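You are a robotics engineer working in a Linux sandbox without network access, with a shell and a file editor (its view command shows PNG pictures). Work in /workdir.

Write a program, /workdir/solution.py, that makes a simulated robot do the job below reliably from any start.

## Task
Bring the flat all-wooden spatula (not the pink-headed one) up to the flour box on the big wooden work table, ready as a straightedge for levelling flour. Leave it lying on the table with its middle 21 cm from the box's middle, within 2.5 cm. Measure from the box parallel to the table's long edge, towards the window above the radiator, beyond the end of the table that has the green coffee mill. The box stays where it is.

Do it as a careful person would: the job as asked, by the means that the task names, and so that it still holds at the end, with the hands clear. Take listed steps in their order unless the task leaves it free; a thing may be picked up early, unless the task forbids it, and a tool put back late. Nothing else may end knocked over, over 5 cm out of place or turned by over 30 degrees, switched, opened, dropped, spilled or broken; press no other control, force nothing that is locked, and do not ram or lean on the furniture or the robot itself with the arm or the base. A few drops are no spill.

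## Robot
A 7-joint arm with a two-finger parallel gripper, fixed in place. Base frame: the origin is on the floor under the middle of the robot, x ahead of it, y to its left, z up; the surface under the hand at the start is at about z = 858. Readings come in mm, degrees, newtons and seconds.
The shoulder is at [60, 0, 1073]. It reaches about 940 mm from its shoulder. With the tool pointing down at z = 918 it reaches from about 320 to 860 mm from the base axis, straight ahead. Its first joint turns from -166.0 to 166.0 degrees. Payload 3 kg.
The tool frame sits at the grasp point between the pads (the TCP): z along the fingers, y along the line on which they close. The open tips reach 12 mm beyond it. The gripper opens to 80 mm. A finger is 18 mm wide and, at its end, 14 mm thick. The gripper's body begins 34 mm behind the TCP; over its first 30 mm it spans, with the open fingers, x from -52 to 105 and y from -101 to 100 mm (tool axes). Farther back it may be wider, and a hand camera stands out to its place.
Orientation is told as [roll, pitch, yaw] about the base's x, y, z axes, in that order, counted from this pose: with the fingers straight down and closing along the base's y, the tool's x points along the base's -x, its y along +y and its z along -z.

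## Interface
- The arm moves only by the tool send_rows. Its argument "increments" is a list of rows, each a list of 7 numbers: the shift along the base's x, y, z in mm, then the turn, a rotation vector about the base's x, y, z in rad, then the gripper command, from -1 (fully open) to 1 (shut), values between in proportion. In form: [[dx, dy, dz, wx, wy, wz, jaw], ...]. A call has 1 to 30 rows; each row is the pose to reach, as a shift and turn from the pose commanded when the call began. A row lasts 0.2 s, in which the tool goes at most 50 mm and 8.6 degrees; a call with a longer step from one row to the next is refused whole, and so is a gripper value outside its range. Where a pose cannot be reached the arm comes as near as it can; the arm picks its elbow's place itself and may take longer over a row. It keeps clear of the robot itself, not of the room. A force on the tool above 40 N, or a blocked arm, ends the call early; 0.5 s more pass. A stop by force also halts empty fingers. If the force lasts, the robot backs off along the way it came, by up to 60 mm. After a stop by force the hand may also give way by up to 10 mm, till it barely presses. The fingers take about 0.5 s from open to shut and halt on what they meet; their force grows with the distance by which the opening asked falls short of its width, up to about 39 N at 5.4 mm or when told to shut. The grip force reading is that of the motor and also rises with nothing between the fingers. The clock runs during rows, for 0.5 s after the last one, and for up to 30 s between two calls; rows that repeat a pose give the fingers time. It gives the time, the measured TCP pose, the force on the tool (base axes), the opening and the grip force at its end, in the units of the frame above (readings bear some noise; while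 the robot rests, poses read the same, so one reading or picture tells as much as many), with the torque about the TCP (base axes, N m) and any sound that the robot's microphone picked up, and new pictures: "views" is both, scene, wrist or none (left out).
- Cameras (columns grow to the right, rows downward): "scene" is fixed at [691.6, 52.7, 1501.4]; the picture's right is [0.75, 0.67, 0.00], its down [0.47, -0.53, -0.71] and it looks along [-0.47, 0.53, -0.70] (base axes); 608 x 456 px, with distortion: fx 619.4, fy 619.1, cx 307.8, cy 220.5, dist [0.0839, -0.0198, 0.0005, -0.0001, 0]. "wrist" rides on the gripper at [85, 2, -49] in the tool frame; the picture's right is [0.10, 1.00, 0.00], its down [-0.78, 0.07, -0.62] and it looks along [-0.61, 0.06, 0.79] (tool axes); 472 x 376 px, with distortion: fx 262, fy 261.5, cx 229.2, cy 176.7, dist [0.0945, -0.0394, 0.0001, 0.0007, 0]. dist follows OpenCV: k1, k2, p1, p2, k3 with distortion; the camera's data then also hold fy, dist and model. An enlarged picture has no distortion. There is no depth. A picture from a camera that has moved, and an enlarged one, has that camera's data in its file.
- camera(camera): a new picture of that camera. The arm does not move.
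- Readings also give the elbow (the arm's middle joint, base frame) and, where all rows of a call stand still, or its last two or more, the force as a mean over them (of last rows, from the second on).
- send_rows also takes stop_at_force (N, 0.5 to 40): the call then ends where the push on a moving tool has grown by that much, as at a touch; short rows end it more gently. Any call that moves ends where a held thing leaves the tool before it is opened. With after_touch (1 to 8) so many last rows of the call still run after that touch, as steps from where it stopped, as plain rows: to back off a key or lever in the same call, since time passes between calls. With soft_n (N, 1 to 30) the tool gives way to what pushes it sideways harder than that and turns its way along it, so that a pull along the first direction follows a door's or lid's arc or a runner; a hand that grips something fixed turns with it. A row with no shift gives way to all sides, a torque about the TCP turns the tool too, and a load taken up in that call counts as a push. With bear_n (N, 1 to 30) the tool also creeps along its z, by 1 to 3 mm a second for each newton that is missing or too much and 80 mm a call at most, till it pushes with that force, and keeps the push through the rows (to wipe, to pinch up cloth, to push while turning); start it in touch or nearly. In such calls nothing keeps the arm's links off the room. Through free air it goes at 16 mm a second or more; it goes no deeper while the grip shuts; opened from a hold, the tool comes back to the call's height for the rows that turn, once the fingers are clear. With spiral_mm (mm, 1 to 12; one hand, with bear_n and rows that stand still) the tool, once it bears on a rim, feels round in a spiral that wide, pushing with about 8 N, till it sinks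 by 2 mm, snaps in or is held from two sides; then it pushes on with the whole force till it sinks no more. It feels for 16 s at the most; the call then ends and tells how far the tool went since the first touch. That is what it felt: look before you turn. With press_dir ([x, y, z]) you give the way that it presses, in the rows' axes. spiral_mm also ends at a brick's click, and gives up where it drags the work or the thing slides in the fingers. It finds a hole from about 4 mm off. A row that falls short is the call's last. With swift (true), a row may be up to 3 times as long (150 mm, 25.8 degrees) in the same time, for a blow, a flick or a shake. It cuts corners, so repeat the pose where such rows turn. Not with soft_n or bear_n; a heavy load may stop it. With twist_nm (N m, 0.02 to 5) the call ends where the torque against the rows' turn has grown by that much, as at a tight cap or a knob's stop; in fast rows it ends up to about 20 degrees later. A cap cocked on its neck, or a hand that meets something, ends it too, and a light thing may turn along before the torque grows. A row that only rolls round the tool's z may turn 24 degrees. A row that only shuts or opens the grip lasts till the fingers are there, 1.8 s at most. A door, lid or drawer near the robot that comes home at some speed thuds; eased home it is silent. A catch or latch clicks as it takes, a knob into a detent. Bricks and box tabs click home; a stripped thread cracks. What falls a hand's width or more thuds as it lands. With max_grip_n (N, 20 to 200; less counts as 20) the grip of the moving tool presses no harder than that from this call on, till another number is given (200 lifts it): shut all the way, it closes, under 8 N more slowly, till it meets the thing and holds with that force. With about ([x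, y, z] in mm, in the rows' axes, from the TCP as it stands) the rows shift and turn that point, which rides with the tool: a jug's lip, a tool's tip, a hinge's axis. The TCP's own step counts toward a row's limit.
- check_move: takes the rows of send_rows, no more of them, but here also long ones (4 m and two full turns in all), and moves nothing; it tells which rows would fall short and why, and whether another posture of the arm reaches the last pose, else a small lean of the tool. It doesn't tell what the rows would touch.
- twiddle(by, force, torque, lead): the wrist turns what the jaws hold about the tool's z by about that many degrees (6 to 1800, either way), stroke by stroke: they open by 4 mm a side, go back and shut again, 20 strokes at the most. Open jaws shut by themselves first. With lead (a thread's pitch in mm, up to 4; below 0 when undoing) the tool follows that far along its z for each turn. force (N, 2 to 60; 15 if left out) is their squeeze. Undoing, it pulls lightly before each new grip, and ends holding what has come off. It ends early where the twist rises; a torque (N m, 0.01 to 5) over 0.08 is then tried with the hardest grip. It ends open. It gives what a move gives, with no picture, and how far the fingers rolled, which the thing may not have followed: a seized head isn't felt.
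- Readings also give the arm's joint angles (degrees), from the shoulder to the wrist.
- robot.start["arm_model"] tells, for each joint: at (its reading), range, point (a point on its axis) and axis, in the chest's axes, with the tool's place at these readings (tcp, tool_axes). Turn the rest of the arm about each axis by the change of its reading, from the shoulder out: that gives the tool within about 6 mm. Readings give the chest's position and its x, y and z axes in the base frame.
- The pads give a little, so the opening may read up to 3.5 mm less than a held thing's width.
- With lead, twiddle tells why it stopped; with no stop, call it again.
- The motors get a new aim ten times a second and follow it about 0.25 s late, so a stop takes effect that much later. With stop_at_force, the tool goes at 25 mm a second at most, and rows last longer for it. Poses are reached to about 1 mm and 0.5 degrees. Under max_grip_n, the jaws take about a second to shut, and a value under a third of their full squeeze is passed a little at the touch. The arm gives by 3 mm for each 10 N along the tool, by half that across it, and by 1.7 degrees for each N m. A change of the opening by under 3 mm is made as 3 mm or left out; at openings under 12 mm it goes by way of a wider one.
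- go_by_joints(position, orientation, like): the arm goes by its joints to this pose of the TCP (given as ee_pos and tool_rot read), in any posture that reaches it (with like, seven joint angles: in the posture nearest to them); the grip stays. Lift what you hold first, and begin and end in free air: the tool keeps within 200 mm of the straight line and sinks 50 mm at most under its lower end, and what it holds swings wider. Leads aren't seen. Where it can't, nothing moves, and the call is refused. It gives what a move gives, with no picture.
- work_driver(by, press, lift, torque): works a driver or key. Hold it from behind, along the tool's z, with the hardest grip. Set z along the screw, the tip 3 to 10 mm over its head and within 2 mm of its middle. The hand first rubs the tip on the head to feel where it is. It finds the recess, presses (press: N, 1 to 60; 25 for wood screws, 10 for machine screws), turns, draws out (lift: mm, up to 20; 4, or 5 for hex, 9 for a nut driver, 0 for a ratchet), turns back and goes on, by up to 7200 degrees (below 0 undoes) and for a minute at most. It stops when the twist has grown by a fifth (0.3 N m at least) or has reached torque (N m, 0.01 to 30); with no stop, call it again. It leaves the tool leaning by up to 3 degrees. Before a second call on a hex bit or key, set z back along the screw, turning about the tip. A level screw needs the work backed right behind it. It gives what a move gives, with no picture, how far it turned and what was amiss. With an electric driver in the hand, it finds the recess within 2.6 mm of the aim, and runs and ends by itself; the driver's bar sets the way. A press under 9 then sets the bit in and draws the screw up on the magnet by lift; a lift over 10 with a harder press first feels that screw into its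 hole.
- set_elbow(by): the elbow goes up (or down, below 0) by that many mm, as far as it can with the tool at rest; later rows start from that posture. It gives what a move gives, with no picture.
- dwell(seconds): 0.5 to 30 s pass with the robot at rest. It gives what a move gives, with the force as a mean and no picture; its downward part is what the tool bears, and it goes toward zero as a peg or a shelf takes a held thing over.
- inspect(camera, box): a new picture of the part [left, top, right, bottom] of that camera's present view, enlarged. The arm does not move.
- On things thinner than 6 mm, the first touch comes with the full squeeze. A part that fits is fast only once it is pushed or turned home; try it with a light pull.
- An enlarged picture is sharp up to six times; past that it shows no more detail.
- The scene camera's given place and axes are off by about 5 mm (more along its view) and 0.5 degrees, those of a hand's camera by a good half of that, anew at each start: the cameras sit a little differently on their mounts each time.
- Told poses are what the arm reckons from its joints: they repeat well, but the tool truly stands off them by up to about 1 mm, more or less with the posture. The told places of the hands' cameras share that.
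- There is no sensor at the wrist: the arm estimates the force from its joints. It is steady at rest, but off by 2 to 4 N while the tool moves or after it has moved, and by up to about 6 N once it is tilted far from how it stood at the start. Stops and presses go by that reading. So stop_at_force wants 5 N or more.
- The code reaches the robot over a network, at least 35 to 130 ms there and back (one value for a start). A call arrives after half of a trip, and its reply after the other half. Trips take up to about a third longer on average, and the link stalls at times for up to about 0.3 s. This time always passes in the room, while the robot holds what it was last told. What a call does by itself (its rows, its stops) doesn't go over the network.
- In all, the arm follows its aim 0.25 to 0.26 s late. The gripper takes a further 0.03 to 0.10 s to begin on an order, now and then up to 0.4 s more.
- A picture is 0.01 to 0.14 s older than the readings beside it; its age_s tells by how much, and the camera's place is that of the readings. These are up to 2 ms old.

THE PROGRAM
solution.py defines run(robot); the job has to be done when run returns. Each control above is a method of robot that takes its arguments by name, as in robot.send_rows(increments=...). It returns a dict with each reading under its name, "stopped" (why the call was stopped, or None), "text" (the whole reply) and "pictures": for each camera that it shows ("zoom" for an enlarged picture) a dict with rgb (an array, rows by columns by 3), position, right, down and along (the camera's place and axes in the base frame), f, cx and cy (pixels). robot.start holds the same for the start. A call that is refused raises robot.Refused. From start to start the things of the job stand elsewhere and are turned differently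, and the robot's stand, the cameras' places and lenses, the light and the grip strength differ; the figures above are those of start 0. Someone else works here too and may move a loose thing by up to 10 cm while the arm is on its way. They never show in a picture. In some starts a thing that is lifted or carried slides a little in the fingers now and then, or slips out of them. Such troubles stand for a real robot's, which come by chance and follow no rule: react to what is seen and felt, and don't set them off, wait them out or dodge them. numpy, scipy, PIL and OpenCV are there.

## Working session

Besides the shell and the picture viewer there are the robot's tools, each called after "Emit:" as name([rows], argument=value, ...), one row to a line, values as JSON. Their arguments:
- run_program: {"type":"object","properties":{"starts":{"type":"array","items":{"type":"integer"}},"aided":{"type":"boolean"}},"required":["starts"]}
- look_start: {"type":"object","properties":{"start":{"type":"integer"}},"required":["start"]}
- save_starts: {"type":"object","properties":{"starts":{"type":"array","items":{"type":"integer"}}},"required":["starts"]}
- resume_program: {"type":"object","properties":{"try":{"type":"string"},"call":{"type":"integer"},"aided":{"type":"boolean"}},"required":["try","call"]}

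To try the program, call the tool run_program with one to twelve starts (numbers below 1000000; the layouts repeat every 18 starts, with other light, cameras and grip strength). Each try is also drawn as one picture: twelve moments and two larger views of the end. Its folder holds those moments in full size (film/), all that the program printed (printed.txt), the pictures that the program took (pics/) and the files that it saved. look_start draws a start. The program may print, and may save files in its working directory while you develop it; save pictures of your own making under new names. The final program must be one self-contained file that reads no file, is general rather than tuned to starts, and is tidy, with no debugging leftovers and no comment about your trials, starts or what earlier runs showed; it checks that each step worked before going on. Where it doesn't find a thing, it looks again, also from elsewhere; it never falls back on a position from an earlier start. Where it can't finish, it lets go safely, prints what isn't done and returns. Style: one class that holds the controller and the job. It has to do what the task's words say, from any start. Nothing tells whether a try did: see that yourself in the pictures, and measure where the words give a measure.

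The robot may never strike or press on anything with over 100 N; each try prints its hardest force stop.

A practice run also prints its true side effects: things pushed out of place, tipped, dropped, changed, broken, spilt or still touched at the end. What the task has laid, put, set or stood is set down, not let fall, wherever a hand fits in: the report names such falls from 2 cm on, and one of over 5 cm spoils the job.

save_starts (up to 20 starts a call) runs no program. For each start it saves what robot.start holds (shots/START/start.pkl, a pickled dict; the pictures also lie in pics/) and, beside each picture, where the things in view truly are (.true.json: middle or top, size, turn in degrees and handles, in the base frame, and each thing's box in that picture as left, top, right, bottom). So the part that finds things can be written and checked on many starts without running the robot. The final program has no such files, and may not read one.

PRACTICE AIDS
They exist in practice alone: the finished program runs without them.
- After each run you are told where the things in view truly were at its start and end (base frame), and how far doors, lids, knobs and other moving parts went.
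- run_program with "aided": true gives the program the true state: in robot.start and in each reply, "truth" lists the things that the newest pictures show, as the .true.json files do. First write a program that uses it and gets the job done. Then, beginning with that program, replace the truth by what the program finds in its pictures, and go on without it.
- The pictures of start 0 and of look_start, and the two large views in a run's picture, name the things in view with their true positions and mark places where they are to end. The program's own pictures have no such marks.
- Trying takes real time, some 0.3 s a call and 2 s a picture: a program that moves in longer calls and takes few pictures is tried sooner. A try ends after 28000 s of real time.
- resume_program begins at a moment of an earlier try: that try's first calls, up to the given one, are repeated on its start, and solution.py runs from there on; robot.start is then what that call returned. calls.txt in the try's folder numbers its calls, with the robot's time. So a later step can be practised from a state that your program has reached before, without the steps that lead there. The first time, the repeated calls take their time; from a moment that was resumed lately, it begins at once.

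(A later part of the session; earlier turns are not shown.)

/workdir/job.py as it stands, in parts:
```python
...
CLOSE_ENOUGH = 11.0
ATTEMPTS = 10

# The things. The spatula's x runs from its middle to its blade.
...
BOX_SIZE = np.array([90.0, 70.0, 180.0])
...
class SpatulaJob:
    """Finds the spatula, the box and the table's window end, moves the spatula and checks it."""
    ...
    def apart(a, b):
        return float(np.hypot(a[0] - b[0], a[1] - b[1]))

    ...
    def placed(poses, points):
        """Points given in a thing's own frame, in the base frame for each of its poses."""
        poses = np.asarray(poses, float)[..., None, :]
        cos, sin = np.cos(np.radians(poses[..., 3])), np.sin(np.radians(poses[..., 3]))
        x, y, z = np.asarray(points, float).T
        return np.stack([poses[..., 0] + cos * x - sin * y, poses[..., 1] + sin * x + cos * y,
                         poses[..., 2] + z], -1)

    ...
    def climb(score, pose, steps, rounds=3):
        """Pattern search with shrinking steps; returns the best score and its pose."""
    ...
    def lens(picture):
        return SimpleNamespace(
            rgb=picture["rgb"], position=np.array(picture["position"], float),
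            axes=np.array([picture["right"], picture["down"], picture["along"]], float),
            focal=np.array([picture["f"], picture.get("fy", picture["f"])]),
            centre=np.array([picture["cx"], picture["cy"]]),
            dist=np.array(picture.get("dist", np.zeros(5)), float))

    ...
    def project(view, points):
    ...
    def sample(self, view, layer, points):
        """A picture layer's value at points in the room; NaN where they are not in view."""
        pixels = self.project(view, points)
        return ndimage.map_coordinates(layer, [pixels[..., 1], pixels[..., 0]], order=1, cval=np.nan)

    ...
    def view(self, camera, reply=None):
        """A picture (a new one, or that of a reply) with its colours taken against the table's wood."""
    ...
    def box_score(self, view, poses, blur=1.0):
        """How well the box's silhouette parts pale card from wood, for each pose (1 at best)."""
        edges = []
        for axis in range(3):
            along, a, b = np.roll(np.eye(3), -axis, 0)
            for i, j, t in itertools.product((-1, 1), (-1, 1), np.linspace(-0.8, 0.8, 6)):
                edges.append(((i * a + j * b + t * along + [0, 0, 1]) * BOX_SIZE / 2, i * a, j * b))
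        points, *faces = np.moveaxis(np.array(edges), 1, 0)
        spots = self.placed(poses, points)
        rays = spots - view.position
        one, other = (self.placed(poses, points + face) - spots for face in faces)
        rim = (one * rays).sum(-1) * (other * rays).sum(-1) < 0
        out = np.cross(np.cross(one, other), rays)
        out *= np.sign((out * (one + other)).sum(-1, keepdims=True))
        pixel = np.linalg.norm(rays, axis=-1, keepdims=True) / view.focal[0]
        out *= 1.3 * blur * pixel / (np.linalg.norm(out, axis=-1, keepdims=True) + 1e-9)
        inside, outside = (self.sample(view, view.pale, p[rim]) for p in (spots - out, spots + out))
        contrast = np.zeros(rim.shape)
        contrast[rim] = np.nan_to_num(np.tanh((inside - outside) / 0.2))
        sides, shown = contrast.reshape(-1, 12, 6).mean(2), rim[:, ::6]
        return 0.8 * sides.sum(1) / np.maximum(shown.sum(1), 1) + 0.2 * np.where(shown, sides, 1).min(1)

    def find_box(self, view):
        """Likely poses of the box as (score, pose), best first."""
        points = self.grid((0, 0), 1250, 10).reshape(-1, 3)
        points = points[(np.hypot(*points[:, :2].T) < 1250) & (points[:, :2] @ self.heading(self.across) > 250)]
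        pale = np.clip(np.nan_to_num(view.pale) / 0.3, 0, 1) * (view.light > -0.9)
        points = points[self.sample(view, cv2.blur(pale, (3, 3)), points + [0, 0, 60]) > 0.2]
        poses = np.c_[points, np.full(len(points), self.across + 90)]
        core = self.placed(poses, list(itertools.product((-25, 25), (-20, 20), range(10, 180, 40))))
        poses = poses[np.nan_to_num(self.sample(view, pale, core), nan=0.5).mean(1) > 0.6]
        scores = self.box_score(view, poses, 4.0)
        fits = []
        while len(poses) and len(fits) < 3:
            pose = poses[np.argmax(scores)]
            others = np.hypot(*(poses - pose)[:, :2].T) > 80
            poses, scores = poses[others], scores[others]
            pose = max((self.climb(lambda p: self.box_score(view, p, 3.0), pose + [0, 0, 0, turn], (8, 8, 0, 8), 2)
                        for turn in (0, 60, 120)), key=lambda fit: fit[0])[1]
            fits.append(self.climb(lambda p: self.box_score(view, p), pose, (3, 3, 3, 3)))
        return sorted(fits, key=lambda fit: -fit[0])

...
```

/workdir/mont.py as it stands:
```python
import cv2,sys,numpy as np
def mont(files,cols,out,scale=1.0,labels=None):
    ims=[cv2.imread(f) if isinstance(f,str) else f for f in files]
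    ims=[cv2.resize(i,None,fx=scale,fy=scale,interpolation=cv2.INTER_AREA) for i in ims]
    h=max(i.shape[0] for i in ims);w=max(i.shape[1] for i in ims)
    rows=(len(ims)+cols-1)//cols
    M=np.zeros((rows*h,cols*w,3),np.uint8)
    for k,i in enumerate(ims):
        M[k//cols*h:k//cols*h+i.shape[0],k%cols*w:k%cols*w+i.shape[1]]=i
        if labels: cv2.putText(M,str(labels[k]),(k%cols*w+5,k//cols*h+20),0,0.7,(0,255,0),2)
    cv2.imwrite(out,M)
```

View /workdir/runs/007_start0/film.png

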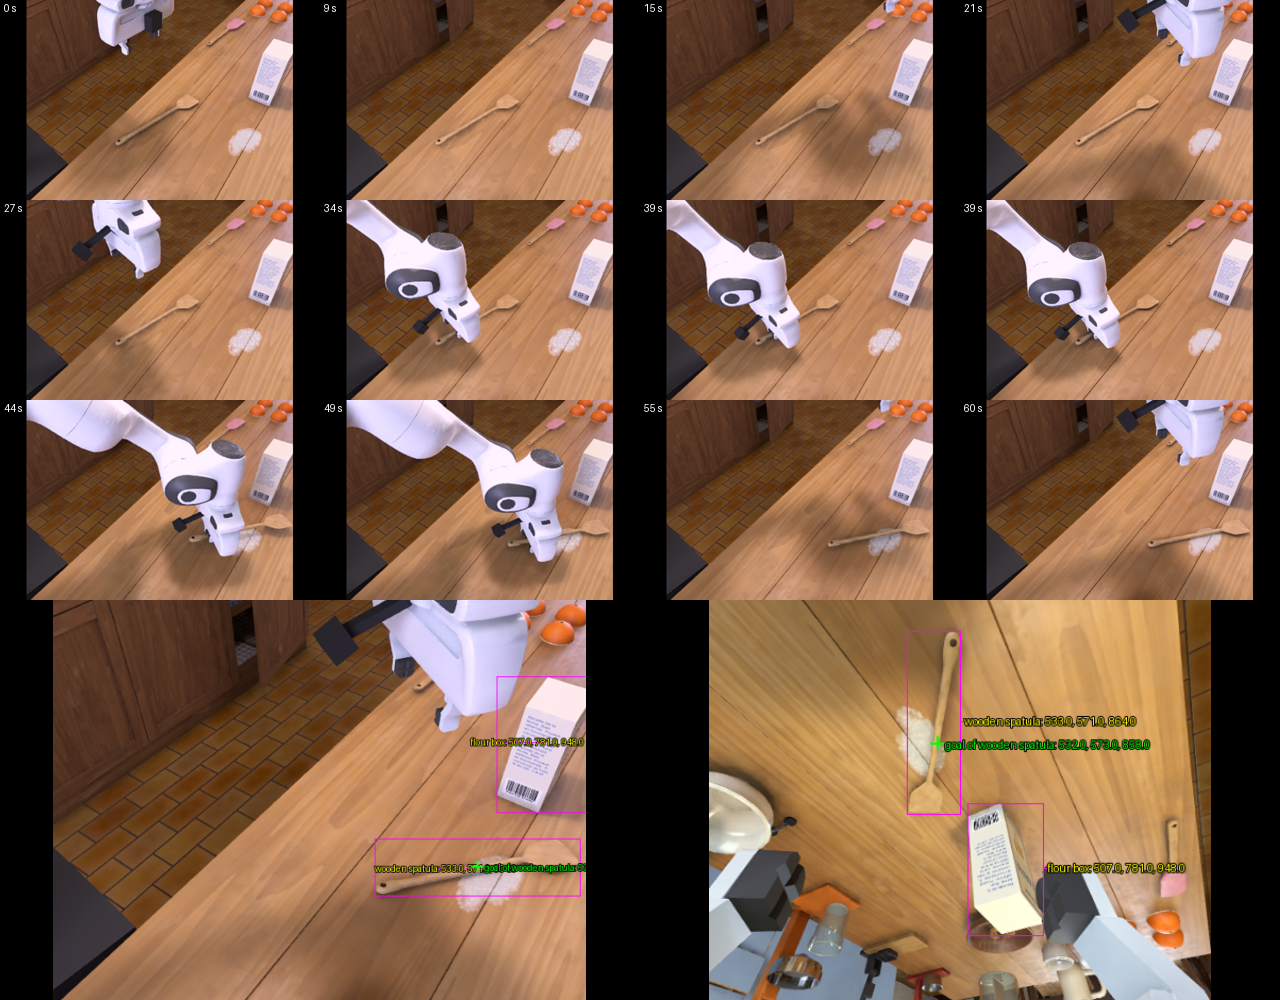

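```bash
cd /workdir && grep -v "set_jaw\| view " runs/007_start12/trace.txt | cut -c1-200 | head -40; sed -n 1,60p runs/007_start0/calls.txt | cut -c1-250 | grep -n -i "force"
```

```text
0.0 plank_direction [['v0', 'v1']] -> 91.5  [0.4]
1.4 move  -> True [197.6, 408.3, 1123.5, 0.0, 0.0] q[70, -22, 2, 134, 1, 68, 71] o80.0  [0.0]
5.2 move  -> True [480.2, 12.7, 1197.8, -68.7, -38.0] q[-9, -32, 21, 136, -28, 69, 88] o80.0  [0.0]
5.2 ribbing ['v', -88.5] -> 0.94  [0.1]
11.1 move  -> True [480.0, 12.5, 1197.5, 71.4, -38.0] q[7, -31, -16, 136, 31, 70, -89] o80.0  [0.0]
11.1 ribbing ['v', 91.5] -> 0.34  [0.0]
11.1 find_box ['v0'] -> [[0.94, [632.2, 899.0, 874.5, 92.0]], [0.4, [640.5, 814.2, 855.8, 95.5]], [0.34, [614.2, 996.8, 868.5, 104.0]]]  [0.1]
11.1 find_box ['v1'] -> []  [0.0]
11.1 find_box ['v2'] -> [[0.48, [1147.2, -354.0, 873.0, 139.2]], [0.47, [1143.2, -362.8, 875.2, 227.8]], [0.27, [1138.0, -441.0, 867.0, 171.8]]]  [0.2]
11.1 find_box ['v3'] -> [[0.58, [642.8, 930.5, 867.0, 75.2]], [0.56, [645.8, 945.0, 864.0, 73.8]], [0.48, [1150.0, 299.5, 868.5, 69.0]]]  [0.2]
11.1 find_spatula ['v0'] -> [[0.82, [300.7, 316.1, 858.0, 84.8]], [0.39, [-264.0, 598.5, 858.0, 339.0]], [0.35, [-6.9, 193.1, 858.0, 181.8]]]  [0.7]
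11.1 find_spatula ['v1'] -> [[0.69, [304.1, 306.9, 858.0, 85.5]], [0.26, [141.9, 317.9, 858.0, 97.1]]]  [0.6]
18.0 move  -> True [419.2, 564.9, 1249.3, 57.4, -30.0] q[50, 3, 7, 100, 0, 48, 0] o80.0  [0.0]
18.0 look_at [[632.2, 899.0, 874.5, 92.0], 90.0, 0.0] -> v4  [0.0]
18.0 find_box ['v4'] -> [[0.58, [637.2, 920.5, 856.5, 178.8]], [0.32, [640.2, 973.2, 860.2, 68.2]], [0.31, [439.0, 1026.0, 859.5, 85.8]]]  [0.1]
21.8 move  -> True [580.5, 463.1, 1255.7, 83.0, -33.1] q[21, 12, 18, 86, 22, 60, -53] o80.0  [0.0]
21.8 look_at [[637.2, 920.5, 856.5, 178.8], 90.0, 25.0] -> v5  [0.0]
21.8 find_box ['v5'] -> [[0.57, [625.2, 910.2, 864.8, 90.2]], [0.37, [642.2, 1052.5, 846.8, 104.2]], [0.32, [507.5, 1043.0, 850.5, 160.8]]]  [0.2]
26.1 move  -> True [238.8, 657.9, 1255.3, 33.0, -32.9] q[94, 9, -15, 89, -24, 60, 54] o80.0  [0.0]
26.1 look_at [[625.2, 910.2, 864.8, 90.2], 90.0, -25.0] -> v6  [0.0]
26.1 find_box ['v6'] -> [[0.45, [629.8, 907.0, 859.5, 91.8]], [0.24, [308.5, 955.5, 861.0, 104.5]], [0.21, [342.2, 1099.5, 852.8, 115.8]]]  [0.2]
29.4 move  -> True [421.7, 433.9, 1207.9, 50.2, -6.1] q[50, -4, 0, 104, 0, 73, 0] o80.0  [0.0]
29.4 look_at [[495.6, 522.3], 90.0, 0.0] -> v7  [0.0]
29.4 find_box ['v7'] -> [[0.64, [621.0, 897.8, 867.0, 90.2]], [0.26, [328.0, 966.8, 837.8, 90.0]], [0.22, [918.2, 443.0, 857.2, 231.2]]]  [0.2]
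33.6 move  -> True [580.4, 168.5, 1207.5, 18.1, -6.0] q[22, -7, -4, 108, 0, 73, 0] o80.0  [0.0]
33.6 look_at [[690.4, 204.5], 90.0, 0.0] -> v8  [0.0]
33.6 find_box ['v8'] -> [[0.29, [1169.5, 226.0, 854.2, 73.0]], [0.29, [1151.5, 410.0, 858.8, 102.0]], [0.22, [903.8, 433.2, 863.2, 80.2]]]  [0.2]
37.9 move  -> True [588.1, -139.8, 1207.9, -14.6, -6.1] q[-15, -7, 0, 108, 0, 73, 0] o80.0  [0.0]
37.9 look_at [[700.1, -168.1], 90.0, 0.0] -> v9  [0.0]
37.9 find_box ['v9'] -> [[0.51, [1183.2, -312.8, 855.0, 226.0]], [0.37, [1167.0, -144.5, 862.5, 121.2]], [0.27, [1131.5, -474.2, 853.5, 174.2]]]  [0.2]
40.3 move  -> True [738.8, -188.6, 1254.8, -15.4, -33.0] q[-15, 8, -1, 93, 0, 46, 0] o80.0  [0.0]
40.3 look_at [[1183.2, -312.8, 855.0, 226.0], 90.0, 0.0] -> v10  [0.0]
40.3 find_box ['v10'] -> [[0.35, [1213.5, -140.2, 846.0, 199.2]], [0.34, [1162.8, -295.5, 848.2, 145.5]], [0.23, [1189.5, 23.5, 854.2, 58.8]]]  [0.2]
44.6 move  -> True [442.5, -412.1, 1208.5, -47.3, -5.7] q[-47, -4, 0, 104, 0, 74, 0] o80.0  [0.0]
44.6 look_at [[522.3, -495.6], 90.0, 0.0] -> v11  [0.0]
44.6 find_box ['v11'] -> [[0.18, [477.0, -487.0, 861.0, 98.2]], [0.17, [399.8, -470.0, 858.0, 145.0]], [0.15, [867.5, -784.2, 851.2, 144.8]]]  [0.1]
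49.4 move  -> True [345.9, 369.5, 1180.4, 31.8, 12.0] q[54, -10, -3, 112, 4, 89, 19] o80.0  [0.0]
49.4 look_at [[357.9, 377.2], 90.0, -20.0] -> v12  [0.0]
49.4 find_box ['v12'] -> [[0.09, [224.8, 430.8, 854.2, 219.5]], [0.06, [255.5, 334.8, 852.0, 163.5]]]  [0.1]
52.1 move  -> True [484.1, 148.8, 1180.6, -1.4, 12.1] q[26, -13, -8, 114, 2, 90, 20] o80.0  [0.0]
```

View /workdir/runs/007_start12/film.png

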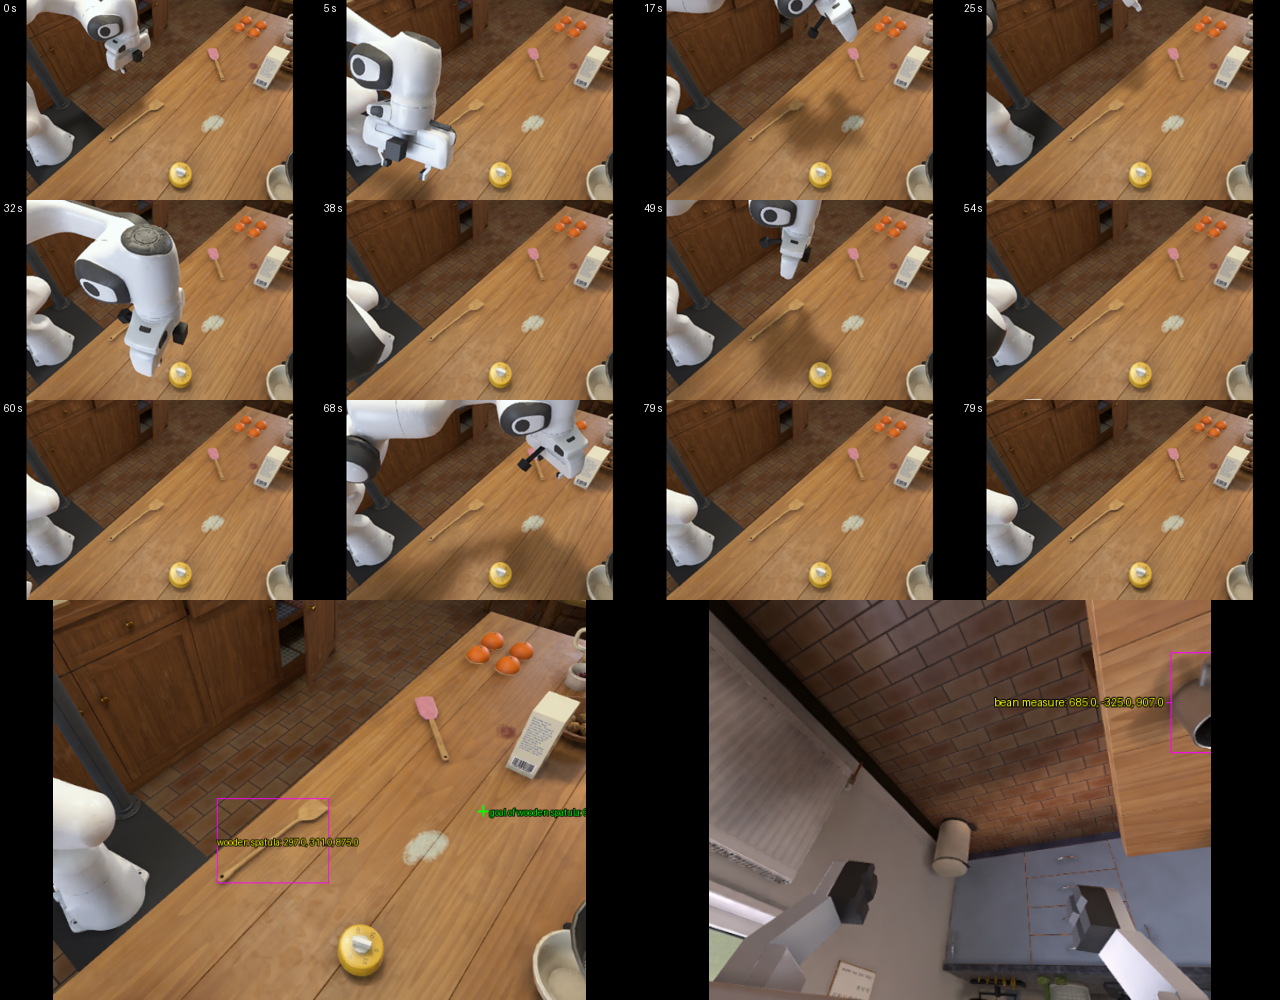

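```bash
cd /workdir && cat > rv.py <<'EOF'
"""rebuild views of a run"""
import pickle
from job import *
from mont import *
def load(run):
    return pickle.load(open(f'runs/{run}/views.pkl','rb'))
def rebuild(rec):
    cam,v,state,tz,across,box=rec
    p=SpatulaJob(SimpleNamespace(start=state));p.table_z=tz;p.across=across;p.box=box
    pic=dict(rgb=v['rgb'],position=v['position'],right=v['axes'][0],down=v['axes'][1],along=v['axes'][2],f=v['focal'][0],fy=v['focal'][1],cx=v['centre'][0],cy=v['centre'][1],dist=v['dist'])
    return p,p.view(cam,{'pictures':{cam:pic}})
def gray(a,k): return np.dstack([np.nan_to_num(128+k*a).clip(0,255).astype(np.uint8)]*3)
def drawbox(p,v,pose,im,s=1):
    C=np.array(list(itertools.product((-1,1),(-1,1),(0,2))))*BOX_SIZE/2
    P=p.project(v,p.placed(pose,C))
    for i in range(8):
        for b in (1,2,4):
            if not i&b: cv2.line(im,tuple(((P[i]+.5)*s).astype(int).tolist()),tuple(((P[i|b]+.5)*s).astype(int).tolist()),(0,255,0),1)
EOF
cat > t6.py <<'EOF'
from rv import *
V=load('007_start12');ims=[]
for n in (4,5,6,7):
    p,v=rebuild(V[n]);s,q=p.find_box(v)[0]
    c=p.project(v,q[:3]+[0,0,90]).astype(int)
    for k,a in enumerate((v.rgb[...,::-1],gray(v.pale,300),v.rgb[...,::-1])):
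        a=cv2.resize(np.ascontiguousarray(a),None,fx=2,fy=2)
        if k==2: drawbox(p,v,q,a,2)
        ims.append(a[max(0,2*c[1]-150):2*c[1]+150,max(0,2*c[0]-170):2*c[0]+170])
mont(ims,3,'pics/m.png')
EOF
python3 t6.py
```

```text
(no output)
```

View /workdir/pics/m.png

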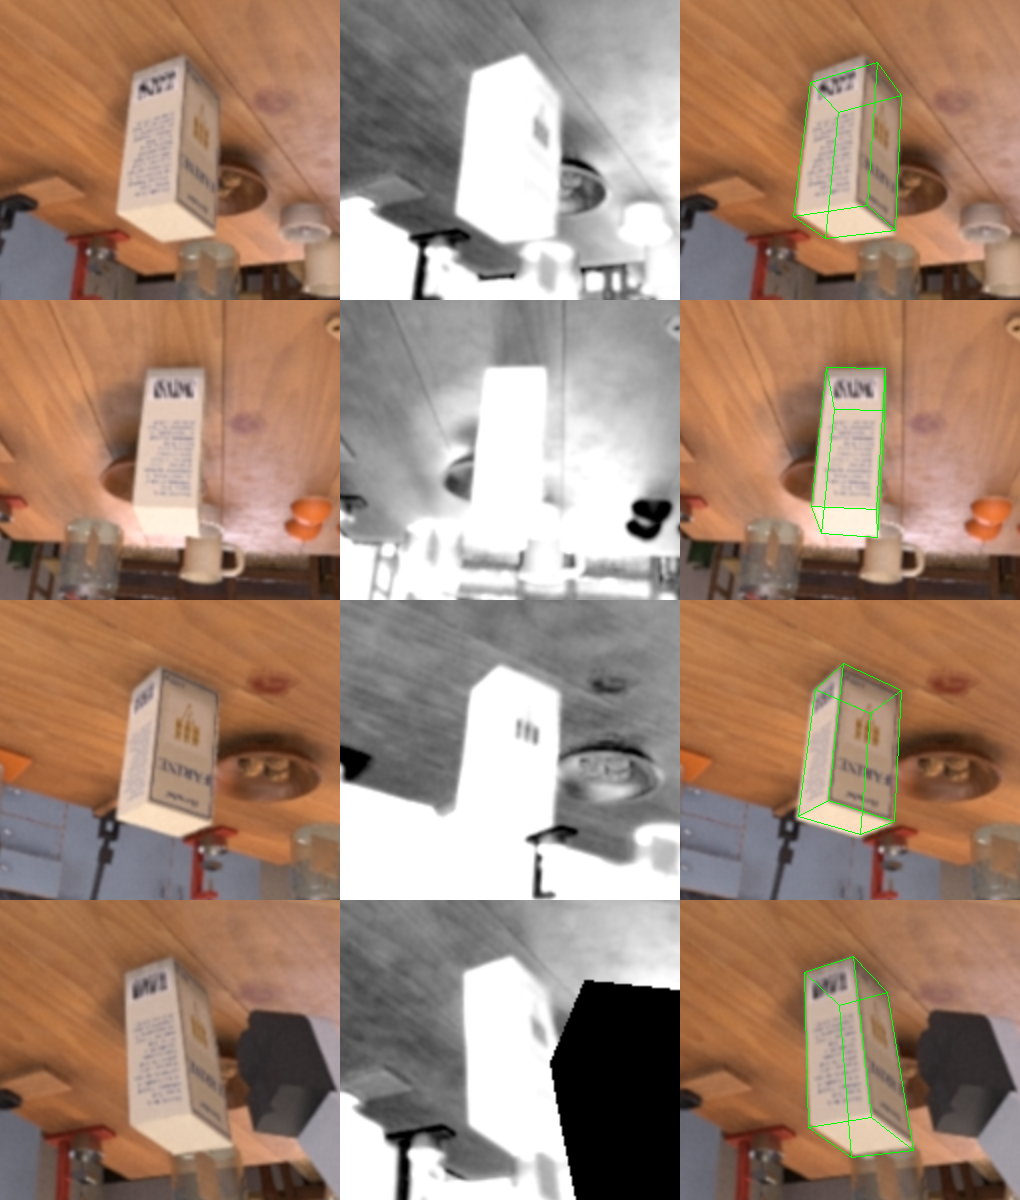

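```bash
cd /workdir && cat > t7.py <<'EOF'
import pickle,glob,numpy as np,json
R={}
for f in sorted(glob.glob('runs/00[45]*/log.pkl')):
    L=pickle.load(open(f,'rb'))
    for tag,d,T in L:
        for n,t in (T or {}).items():
            if 'foot_top_z' in t and 'centre' in t:
                R.setdefault(n,[]).append((t['foot_top_z'][1]-858,np.hypot(t['centre'][0]-60,t['centre'][1]),max(t['size'][:2])))
for n,r in R.items():
    r=np.array(r);print(n,r[:,0].max(),r[:,1].min().round(),r[:,1].max().round(),r[:,2].max())
EOF
python3 t7.py; cat > t6.py <<'EOF'
from rv import *
V=load('007_start12');ims=[]
for n in (2,3,8,9,10,16):
    p,v=rebuild(V[n]);ims.append(np.ascontiguousarray(v.rgb[::-1,::-1,::-1]))
mont(ims,3,'pics/m.png')
EOF
python3 t6.py
```

```text
Traceback (most recent call last):
  File "/workdir/t7.py", line 6, in <module>
    for n,t in (T or {}).items():
               ^^^^^^^^^^^^^^^
AttributeError: 'numpy.float64' object has no attribute 'items'. Did you mean: 'item'?
```

View /workdir/pics/m.png

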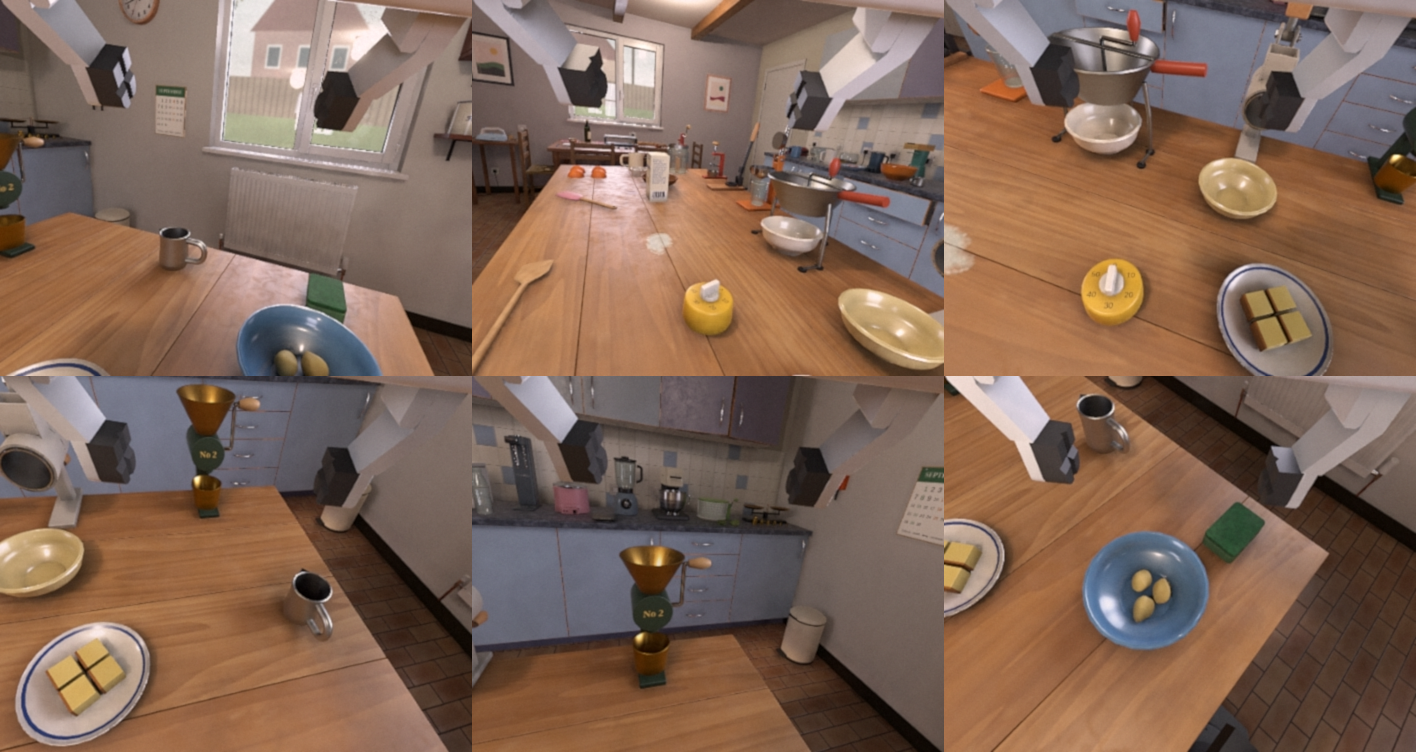

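```bash
cd /workdir && cat > t7.py <<'EOF'
from rv import *
import glob
D=[]
for f in sorted(glob.glob('runs/00[45]*/log.pkl')):
    L=[l for l in pickle.load(open(f,'rb')) if l[0]!='n'];box=L[-1][2]['flour box']
    for tag,d,T in L:
        if tag in('start','pan65','pan-65','box','check') or tag[:3]=='rad':
            cam='scene' if tag=='start' else 'wrist'
            if cam not in d['pictures']: continue
            p=SpatulaJob(SimpleNamespace(start=d));v=p.lens(d['pictures'][cam])
            D.append((f.split('/')[1][9:]+tag,(cam,vars(v),{k:x for k,x in d.items() if k!='pictures'},858.,box['yaw']-90,None),np.r_[box['centre'][:2],box['foot_top_z'][0],box['yaw']]))
print({t[0] for t in L})
tb={n:q for n,_,q in D if n.endswith('start')}
for s in (0,1,12):
    for n,r in enumerate(load(f'007_start{s}')):
        if r[2]['ee_pos'][2]>1000 and n!=1: D.append((f'{s}v{n}',r,tb[f'{s}start']))
pickle.dump(D,open('boxset.pkl','wb'));print(len(D))
for name,r,q in D:
    if name.endswith('box') or name in('12v4','12v6'):
        p,v=rebuild(r)
        top=p.placed(q,list(itertools.product((-25,0,25),(-18,0,18),(180,))));mid=p.placed(q,list(itertools.product((-25,0,25),(-18,0,18),(30,60,90))))
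        print(name,[[round(float(np.nanmedian(p.sample(v,getattr(v,k),x))),2) for k in('pale','light','green')] for x in (top,mid)],np.round(np.nanpercentile(v.pale,[95,99]),2))
EOF
python3 t7.py
```

```text
{'spB', 'lift', 'spA', 'pan-65', 'rad-65', 'check', 'start', 'goal', 'carry3', 'pan65', 'box', 'extra', 'pan0', 'hover40', 'hover130', 'rad65'}Traceback (most recent call last):
  File "/workdir/t7.py", line 16, in <module>
    if r[2]['ee_pos'][2]>1000 and n!=1: D.append((f'{s}v{n}',r,tb[f'{s}start']))
                                                               ~~^^^^^^^^^^^^^
KeyError: '12start'
```

```bash
cd /workdir && ls runs/005_start12; python3 - <<'EOF'
import json,glob
for s in (12,30):
  for f in glob.glob(f'shots/{s}/pics/*.true.json'): print(f,str(json.load(open(f)))[:900])
EOF
```

```text
calls.txt
film
film.png
pics
printed.txt
solution.py
shots/12/pics/000_wrist.true.json {'time_s': 0.0, 'things': [{'name': 'wooden spatula', 'centre': [297.0, 311.0, 875.0], 'size': [297.0, 57.0, 11.0], 'yaw': 85.0, 'tilt': 0, 'foot_top_z': [869.0, 881.0], 'handles': [[292.0, 249.0, 875.0]], 'box': [56, 153, 292, 214]}, {'name': 'work table', 'top': [794.0, 568.0, 869.0], 'size': [1940.0, 600.0], 'yaw': 92.0}]}
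shots/12/pics/000_scene.true.json {'time_s': 0.0, 'things': [{'name': 'wooden spatula', 'centre': [297.0, 311.0, 875.0], 'size': [297.0, 57.0, 11.0], 'yaw': 85.0, 'tilt': 0, 'foot_top_z': [869.0, 881.0], 'handles': [[292.0, 249.0, 875.0]], 'box': [187, 226, 314, 322]}, {'name': 'work table', 'top': [794.0, 568.0, 869.0], 'size': [1940.0, 600.0], 'yaw': 92.0}]}
shots/30/pics/000_wrist.true.json {'time_s': 0.0, 'things': [{'name': 'wooden spatula', 'centre': [297.0, 311.0, 861.0], 'size': [297.0, 57.0, 11.0], 'yaw': 85.0, 'tilt': 0, 'foot_top_z': [855.0, 867.0], 'handles': [[292.0, 249.0, 861.0]], 'box': [198, -12, 451, 55]}, {'name': 'work table', 'top': [794.0, 568.0, 855.0], 'size': [1940.0, 600.0], 'yaw': 92.0}, {'name': 'timer dial', 'centre': [599.0, 237.0, 905.0], 'handles': [[599.0, 237.0, 912.0]], 'moves': 'turns', 'axis': [0.0, 0.0, -1.0], 'pivot': [599.0, 237.0, 895.0], 'now': 0.0, 'shut_open': [0.0, 330.0], 'box': [163, 277, 189, 311]}, {'name': 'wind-up timer', 'centre': [599.0, 237.0, 875.0], 'size': [84.0, 84.0, 40.0], 'yaw': -69.0, 'tilt': 0, 'foot_top_z': [855.0, 895.0], 'box': [144, 238, 212, 304]}, {'name': 'cheese cube', 'centre': [625.0, 20.0, 875.0], 'size': [32.0, 32.0, 22.0], 'yaw': 124.0, 'tilt': 0, 'foot_top_z': [864.0, 886.0], 'box': [-11, 267, 36, 302
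shots/30/pics/000_scene.true.json {'time_s': 0.0, 'things': [{'name': 'wooden spatula', 'centre': [297.0, 311.0, 861.0], 'size': [297.0, 57.0, 11.0], 'yaw': 85.0, 'tilt': 0, 'foot_top_z': [855.0, 867.0], 'handles': [[292.0, 249.0, 861.0]], 'box': [338, 219, 415, 307]}, {'name': 'work table', 'top': [794.0, 568.0, 855.0], 'size': [1940.0, 600.0], 'yaw': 92.0}, {'name': 'timer dial', 'centre': [599.0, 237.0, 905.0], 'handles': [[599.0, 237.0, 912.0]], 'moves': 'turns', 'axis': [0.0, 0.0, -1.0], 'pivot': [599.0, 237.0, 895.0], 'now': 0.0, 'shut_open': [0.0, 330.0], 'box': [270, 182, 286, 194]}, {'name': 'wind-up timer', 'centre': [599.0, 237.0, 875.0], 'size': [84.0, 84.0, 40.0], 'yaw': -69.0, 'tilt': 0, 'foot_top_z': [855.0, 895.0], 'box': [261, 182, 296, 214]}, {'name': 'cheese cube', 'centre': [625.0, 20.0, 875.0], 'size': [32.0, 32.0, 22.0], 'yaw': 124.0, 'tilt': 0, 'foot_top_z': [864.0, 886.0], 'box': [304, 145, 317, 1
```

```bash
cd /workdir && sed -i "s/^for s in (0,1,12):/tb['12start']=np.array([626,903,869,92.])\nfor s in (0,1,12):/" t7.py && python3 t7.py
```

```text
{'spB', 'hover40', 'rad-65', 'carry3', 'hover130', 'rad65', 'pan-65', 'pan65', 'goal', 'spA', 'box', 'lift', 'check', 'pan0', 'start', 'extra'}
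108
0box [[0.67, 0.19, 0.01], [0.53, -0.09, -0.03]] [0.89 1.02]
1box [[0.67, 0.25, 0.02], [0.4, -0.02, -0.0]] [0.76 0.84]
2box [[0.42, 0.38, 0.05], [0.38, 0.0, 0.01]] [0.85 0.88]
3box [[0.54, 0.2, 0.13], [0.3, -0.07, 0.03]] [0.71 0.85]
4box [[0.53, 0.25, 0.05], [0.38, -0.06, 0.02]] [0.71 0.78]
5box [[0.68, 0.14, 0.05], [0.51, -0.01, -0.03]] [0.99 1.01]
6box [[0.51, 0.35, -0.01], [0.37, 0.03, -0.02]] [0.54 0.77]
10box [[0.66, 0.16, 0.03], [0.68, 0.14, 0.01]] [0.8 0.9]
13box [[0.45, 0.38, 0.01], [0.31, 0.05, -0.0]] [0.68 0.73]
15box [[0.52, 0.33, 0.02], [0.4, -0.01, -0.01]] [0.89 0.93]
16box [[0.44, 0.22, 0.08], [0.3, -0.12, 0.05]] [0.81 0.82]
17box [[0.52, 0.28, 0.04], [0.42, -0.01, 0.0]] [0.82 0.92]
20box [[0.5, 0.42, 0.07], [0.38, 0.06, 0.04]] [0.94 0.97]
7box [[0.71, 0.11, 0.02], [0.37, 0.11, 0.08]] [0.87 0.89]
9box [[0.5, 0.29, 0.04], [0.39, -0.03, -0.0]] [0.83 0.87]
12v4 [[0.51, 0.3, 0.04], [0.58, 0.1, 0.02]] [0.87 0.9 ]
12v6 [[0.58, 0.29, 0.04], [0.5, -0.04, 0.01]] [0.93 0.96]
```

```bash
cd /workdir && python3 - <<'EOF'
s=open('job.py').read()
s=s.replace('''        inside, outside = (self.sample(view, view.pale, p[rim]) for p in (spots - out, spots + out))
        contrast = np.zeros(rim.shape)
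        contrast[rim] = np.nan_to_num(np.tanh((inside - outside) / 0.2))
''','''        probes = np.array([(spots - out)[rim], (spots + out)[rim]])
        pale, light = self.sample(view, view.pale, probes), self.sample(view, view.light, probes)
        step = pale[0] - pale[1]
        if MODE == 1:
            step = np.where(pale.min(0) > 0.25, np.maximum(step, light[0] - light[1]), step)
        if MODE == 2:
            top = np.broadcast_to(points[:, 2] > 179, rim.shape)[rim]
            step = np.where(top & (pale[0] > 0.25), np.maximum(step, light[0] - light[1]), step)
        if MODE == 3:
            step = np.where((pale.min(0) > 0.25) & (light[0] > -0.2), np.maximum(step, light[0] - light[1]), step)
        contrast = np.zeros(rim.shape)
        contrast[rim] = np.nan_to_num(np.tanh(step / 0.2))
''')
s=s.replace('''            pose = max((self.climb(lambda p: self.box_score(view, p, 3.0), pose + [0, 0, 0, turn], (8, 8, 0, 8), 2)
                        for turn in (0, 60, 120)), key=lambda fit: fit[0])[1]
            fits.append(self.climb(lambda p: self.box_score(view, p), pose, (3, 3, 3, 3)))
''','''            rough = [self.climb(lambda p: self.box_score(view, p, 3.0), pose + [0, 0, 0, turn], (8, 8, 4, 8), 2)[1]
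                     for turn in (0, 60, 120)]
            fits.append(max((self.climb(lambda p: self.box_score(view, p), pose, (4, 4, 3, 3)) for pose in rough),
                            key=lambda fit: fit[0]))
''').replace("ATTEMPTS = 10","ATTEMPTS = 10\nMODE = 1")
open('job.py','w').write(s)
EOF
cat > t8.py <<'EOF'
from rv import *
import job,time
from multiprocessing import Pool
D=pickle.load(open('boxset.pkl','rb'))
def one(x):
    name,r,q=x;p,v=rebuild(r);o=[]
    if p.across is None: p.across=q[3]-90
    for m in (0,1,2,3):
        job.MODE=m;t=time.time();F=p.find_box(v)
        good=[x for x in F if p.apart(x[1],q)<60];bad=[x[0] for x in F if not any(x is y for y in good)]
        o.append((good[0][0] if good else 0,p.apart(good[0][1],q) if good else 0,max(bad+[0]),time.time()-t))
    return name,np.array(o)
with Pool(2) as P: R=P.map(one,D)
for n,o in R:
    if (o[:,0].max()>0.3 and (o[:,0].min()<0.8 or o[:,1].max()>10)) or o[:,2].max()>0.55: print(n.ljust(10),' | '.join(f'{a:.2f} e{b:2.0f} b{c:.2f}' for a,b,c,d in o).replace('0.','.'))
print(np.mean([o[:,3] for n,o in R],0))
EOF
time python3 t8.py
```

```text
0start     .69 e11 b.35 | .76 e 6 b.40 | .72 e 6 b.35 | .76 e 6 b.40
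0check     .79 e 3 b.27 | .79 e 4 b.37 | .79 e 2 b.33 | .79 e 4 b.34
1start     .51 e 1 b.32 | .51 e 1 b.52 | .51 e 1 b.47 | .51 e 1 b.43
2start     .00 e 0 b.38 | .87 e14 b.68 | .68 e 9 b.38 | .87 e14 b.43
2check     .52 e 6 b.29 | .52 e 6 b.32 | .53 e 6 b.29 | .52 e 6 b.29
3start     .87 e 7 b.40 | .87 e 7 b.62 | .87 e11 b.36 | .87 e 7 b.50
3box       .79 e 5 b.38 | .79 e 5 b.44 | .79 e 5 b.41 | .79 e 5 b.41
4start     .98 e10 b.29 | .98 e10 b.48 | .98 e10 b.37 | .98 e10 b.37
4check     .49 e 3 b.25 | .49 e 3 b.26 | .49 e 3 b.24 | .49 e 3 b.30
5check     .73 e 4 b.29 | .73 e 4 b.35 | .73 e 4 b.35 | .73 e 4 b.34
6start     .94 e10 b.30 | .84 e12 b.40 | .94 e10 b.41 | .83 e12 b.37
6check     .58 e 4 b.23 | .59 e 4 b.27 | .60 e 4 b.23 | .59 e 4 b.27
10start    .87 e 1 b.30 | .89 e10 b.26 | .88 e 1 b.29 | .89 e10 b.26
10pan-65   .00 e 0 b.61 | .00 e 0 b.77 | .00 e 0 b.75 | .00 e 0 b.61
10pan65    .57 e 8 b.71 | .83 e 4 b.80 | .74 e 9 b.53 | .82 e22 b.80
10check    .60 e 2 b.48 | .60 e 2 b.52 | .60 e 2 b.53 | .60 e 2 b.39
11start    .89 e12 b.32 | .93 e21 b.32 | .95 e13 b.32 | .93 e21 b.41
11pan-65   .00 e 0 b.52 | .00 e 0 b.61 | .00 e 0 b.58 | .00 e 0 b.52
11pan65    .59 e16 b.56 | .91 e32 b.65 | .82 e15 b.62 | .92 e26 b.00
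13pan-65   .00 e 0 b.51 | .00 e 0 b.56 | .00 e 0 b.54 | .00 e 0 b.51
13pan65    .50 e19 b.27 | .79 e19 b.42 | .78 e18 b.43 | .79 e19 b.39
13check    .46 e 1 b.27 | .46 e 1 b.29 | .46 e 1 b.27 | .46 e 1 b.29
14start    .33 e 5 b.29 | .33 e 5 b.36 | .33 e 5 b.32 | .33 e 5 b.34
14pan-65   .00 e 0 b.56 | .00 e 0 b.62 | .00 e 0 b.59 | .00 e 0 b.56
14pan65    .71 e23 b.38 | .78 e19 b.80 | .83 e29 b.59 | .77 e21 b.81
15start    .96 e10 b.43 | .96 e10 b.44 | .96 e10 b.43 | .96 e10 b.45
15pan-65   .00 e 0 b.56 | .00 e 0 b.60 | .00 e 0 b.58 | .00 e 0 b.56
15pan65    .72 e22 b.49 | .86 e18 b.63 | .86 e18 b.61 | .86 e21 b.53
15check    .59 e 3 b.30 | .59 e 3 b.42 | .59 e 3 b.39 | .59 e 3 b.39
16start    .30 e12 b.34 | .32 e10 b.42 | .30 e12 b.36 | .31 e15 b.41
16pan-65   .00 e 0 b.44 | .00 e 0 b.56 | .00 e 0 b.54 | .00 e 0 b.49
16pan65    .00 e 0 b.47 | .97 e 4 b.67 | .89 e 1 b.54 | .97 e 4 b.54
16box      .89 e 1 b.49 | .93 e 1 b.70 | .93 e 1 b.63 | .93 e 1 b.50
16check    .90 e 1 b.58 | .90 e 1 b.51 | .90 e 1 b.49 | .90 e 1 b.49
17start    .57 e21 b.29 | .98 e 6 b.46 | .98 e 4 b.51 | .98 e 1 b.54
17pan-65   .00 e 0 b.52 | .00 e 0 b.60 | .00 e 0 b.56 | .00 e 0 b.52
17pan65    .54 e28 b.46 | .84 e31 b.54 | .73 e24 b.53 | .80 e34 b.34
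20pan-65   .00 e 0 b.42 | .00 e 0 b.58 | .00 e 0 b.57 | .00 e 0 b.56
20pan65    .00 e 0 b.70 | .00 e 0 b.78 | .00 e 0 b.76 | .00 e 0 b.70
20box      .92 e 6 b.50 | .92 e 6 b.70 | .92 e 6 b.54 | .92 e 6 b.52
20check    .65 e 4 b.36 | .66 e 3 b.36 | .65 e 4 b.36 | .66 e 3 b.36
7pan-65    .00 e 0 b.33 | .00 e 0 b.59 | .00 e 0 b.38 | .00 e 0 b.35
7pan65     .00 e 0 b.44 | .00 e 0 b.58 | .00 e 0 b.56 | .00 e 0 b.44
7check     .55 e 6 b.33 | .55 e 6 b.49 | .55 e 6 b.44 | .55 e 6 b.33
8start     .99 e21 b.00 | .99 e21 b.00 | .99 e21 b.00 | .99 e21 b.00
8pan-65    .00 e 0 b.57 | .00 e 0 b.61 | .00 e 0 b.60 | .00 e 0 b.57
8pan65     .73 e16 b.00 | .82 e10 b.73 | .79 e18 b.54 | .82 e10 b.73
9pan-65    .00 e 0 b.53 | .00 e 0 b.57 | .00 e 0 b.57 | .00 e 0 b.53
9pan65     .64 e17 b.44 | .76 e20 b.68 | .70 e21 b.50 | .76 e20 b.65
9check     .55 e 2 b.30 | .55 e 2 b.29 | .55 e 2 b.30 | .55 e 2 b.30
0v0        .69 e11 b.35 | .76 e 6 b.40 | .72 e 6 b.35 | .76 e 6 b.40
0v2        .00 e 0 b.52 | .00 e 0 b.58 | .00 e 0 b.56 | .00 e 0 b.52
0v3        .82 e12 b.47 | .86 e16 b.84 | .83 e13 b.55 | .86 e16 b.84
0v5        .55 e23 b.28 | .53 e15 b.29 | .54 e17 b.28 | .56 e23 b.31
0v6        .69 e 4 b.30 | .77 e 4 b.41 | .72 e 6 b.32 | .77 e 4 b.41
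0v7        .76 e 4 b.31 | .78 e 4 b.62 | .78 e 4 b.47 | .78 e 4 b.62
0v14       .55 e23 b.27 | .52 e 7 b.28 | .55 e18 b.27 | .51 e 7 b.28
1v0        .51 e 1 b.32 | .51 e 1 b.52 | .51 e 1 b.47 | .51 e 1 b.43
1v2        .00 e 0 b.57 | .00 e 0 b.62 | .00 e 0 b.60 | .00 e 0 b.57
1v3        .65 e11 b.38 | .76 e 9 b.66 | .68 e11 b.56 | .76 e 9 b.66
1v5        .58 e11 b.30 | .59 e11 b.33 | .59 e11 b.33 | .59 e11 b.33
1v14       .59 e14 b.29 | .60 e14 b.32 | .60 e14 b.28 | .60 e14 b.30
12v2       .00 e 0 b.49 | .00 e 0 b.59 | .00 e 0 b.58 | .00 e 0 b.49
12v3       .59 e18 b.48 | .84 e34 b.67 | .73 e25 b.70 | .84 e34 b.48
12v5       .62 e27 b.48 | .78 e59 b.43 | .70 e26 b.54 | .78 e59 b.38
12v6       .48 e27 b.24 | .95 e 4 b.56 | .95 e 4 b.54 | .95 e 4 b.46
12v7       .64 e 6 b.27 | .71 e 4 b.34 | .71 e 6 b.29 | .71 e 4 b.29
12v9       .00 e 0 b.52 | .00 e 0 b.56 | .00 e 0 b.54 | .00 e 0 b.51
12v14      .00 e 0 b.53 | .00 e 0 b.62 | .00 e 0 b.58 | .00 e 0 b.56
12v15      .00 e 0 b.48 | .00 e 0 b.58 | .00 e 0 b.58 | .00 e 0 b.57
12v16      .00 e 0 b.65 | .00 e 0 b.56 | .00 e 0 b.63 | .00 e 0 b.66
12v18      .62 e 3 b.40 | .66 e 8 b.52 | .64 e 7 b.46 | .66 e 8 b.52
[0.41283307 0.38287531 0.40057415 0.39087085]
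real	1m28.417s
user	2m49.949s
sys	0m2.204s
```

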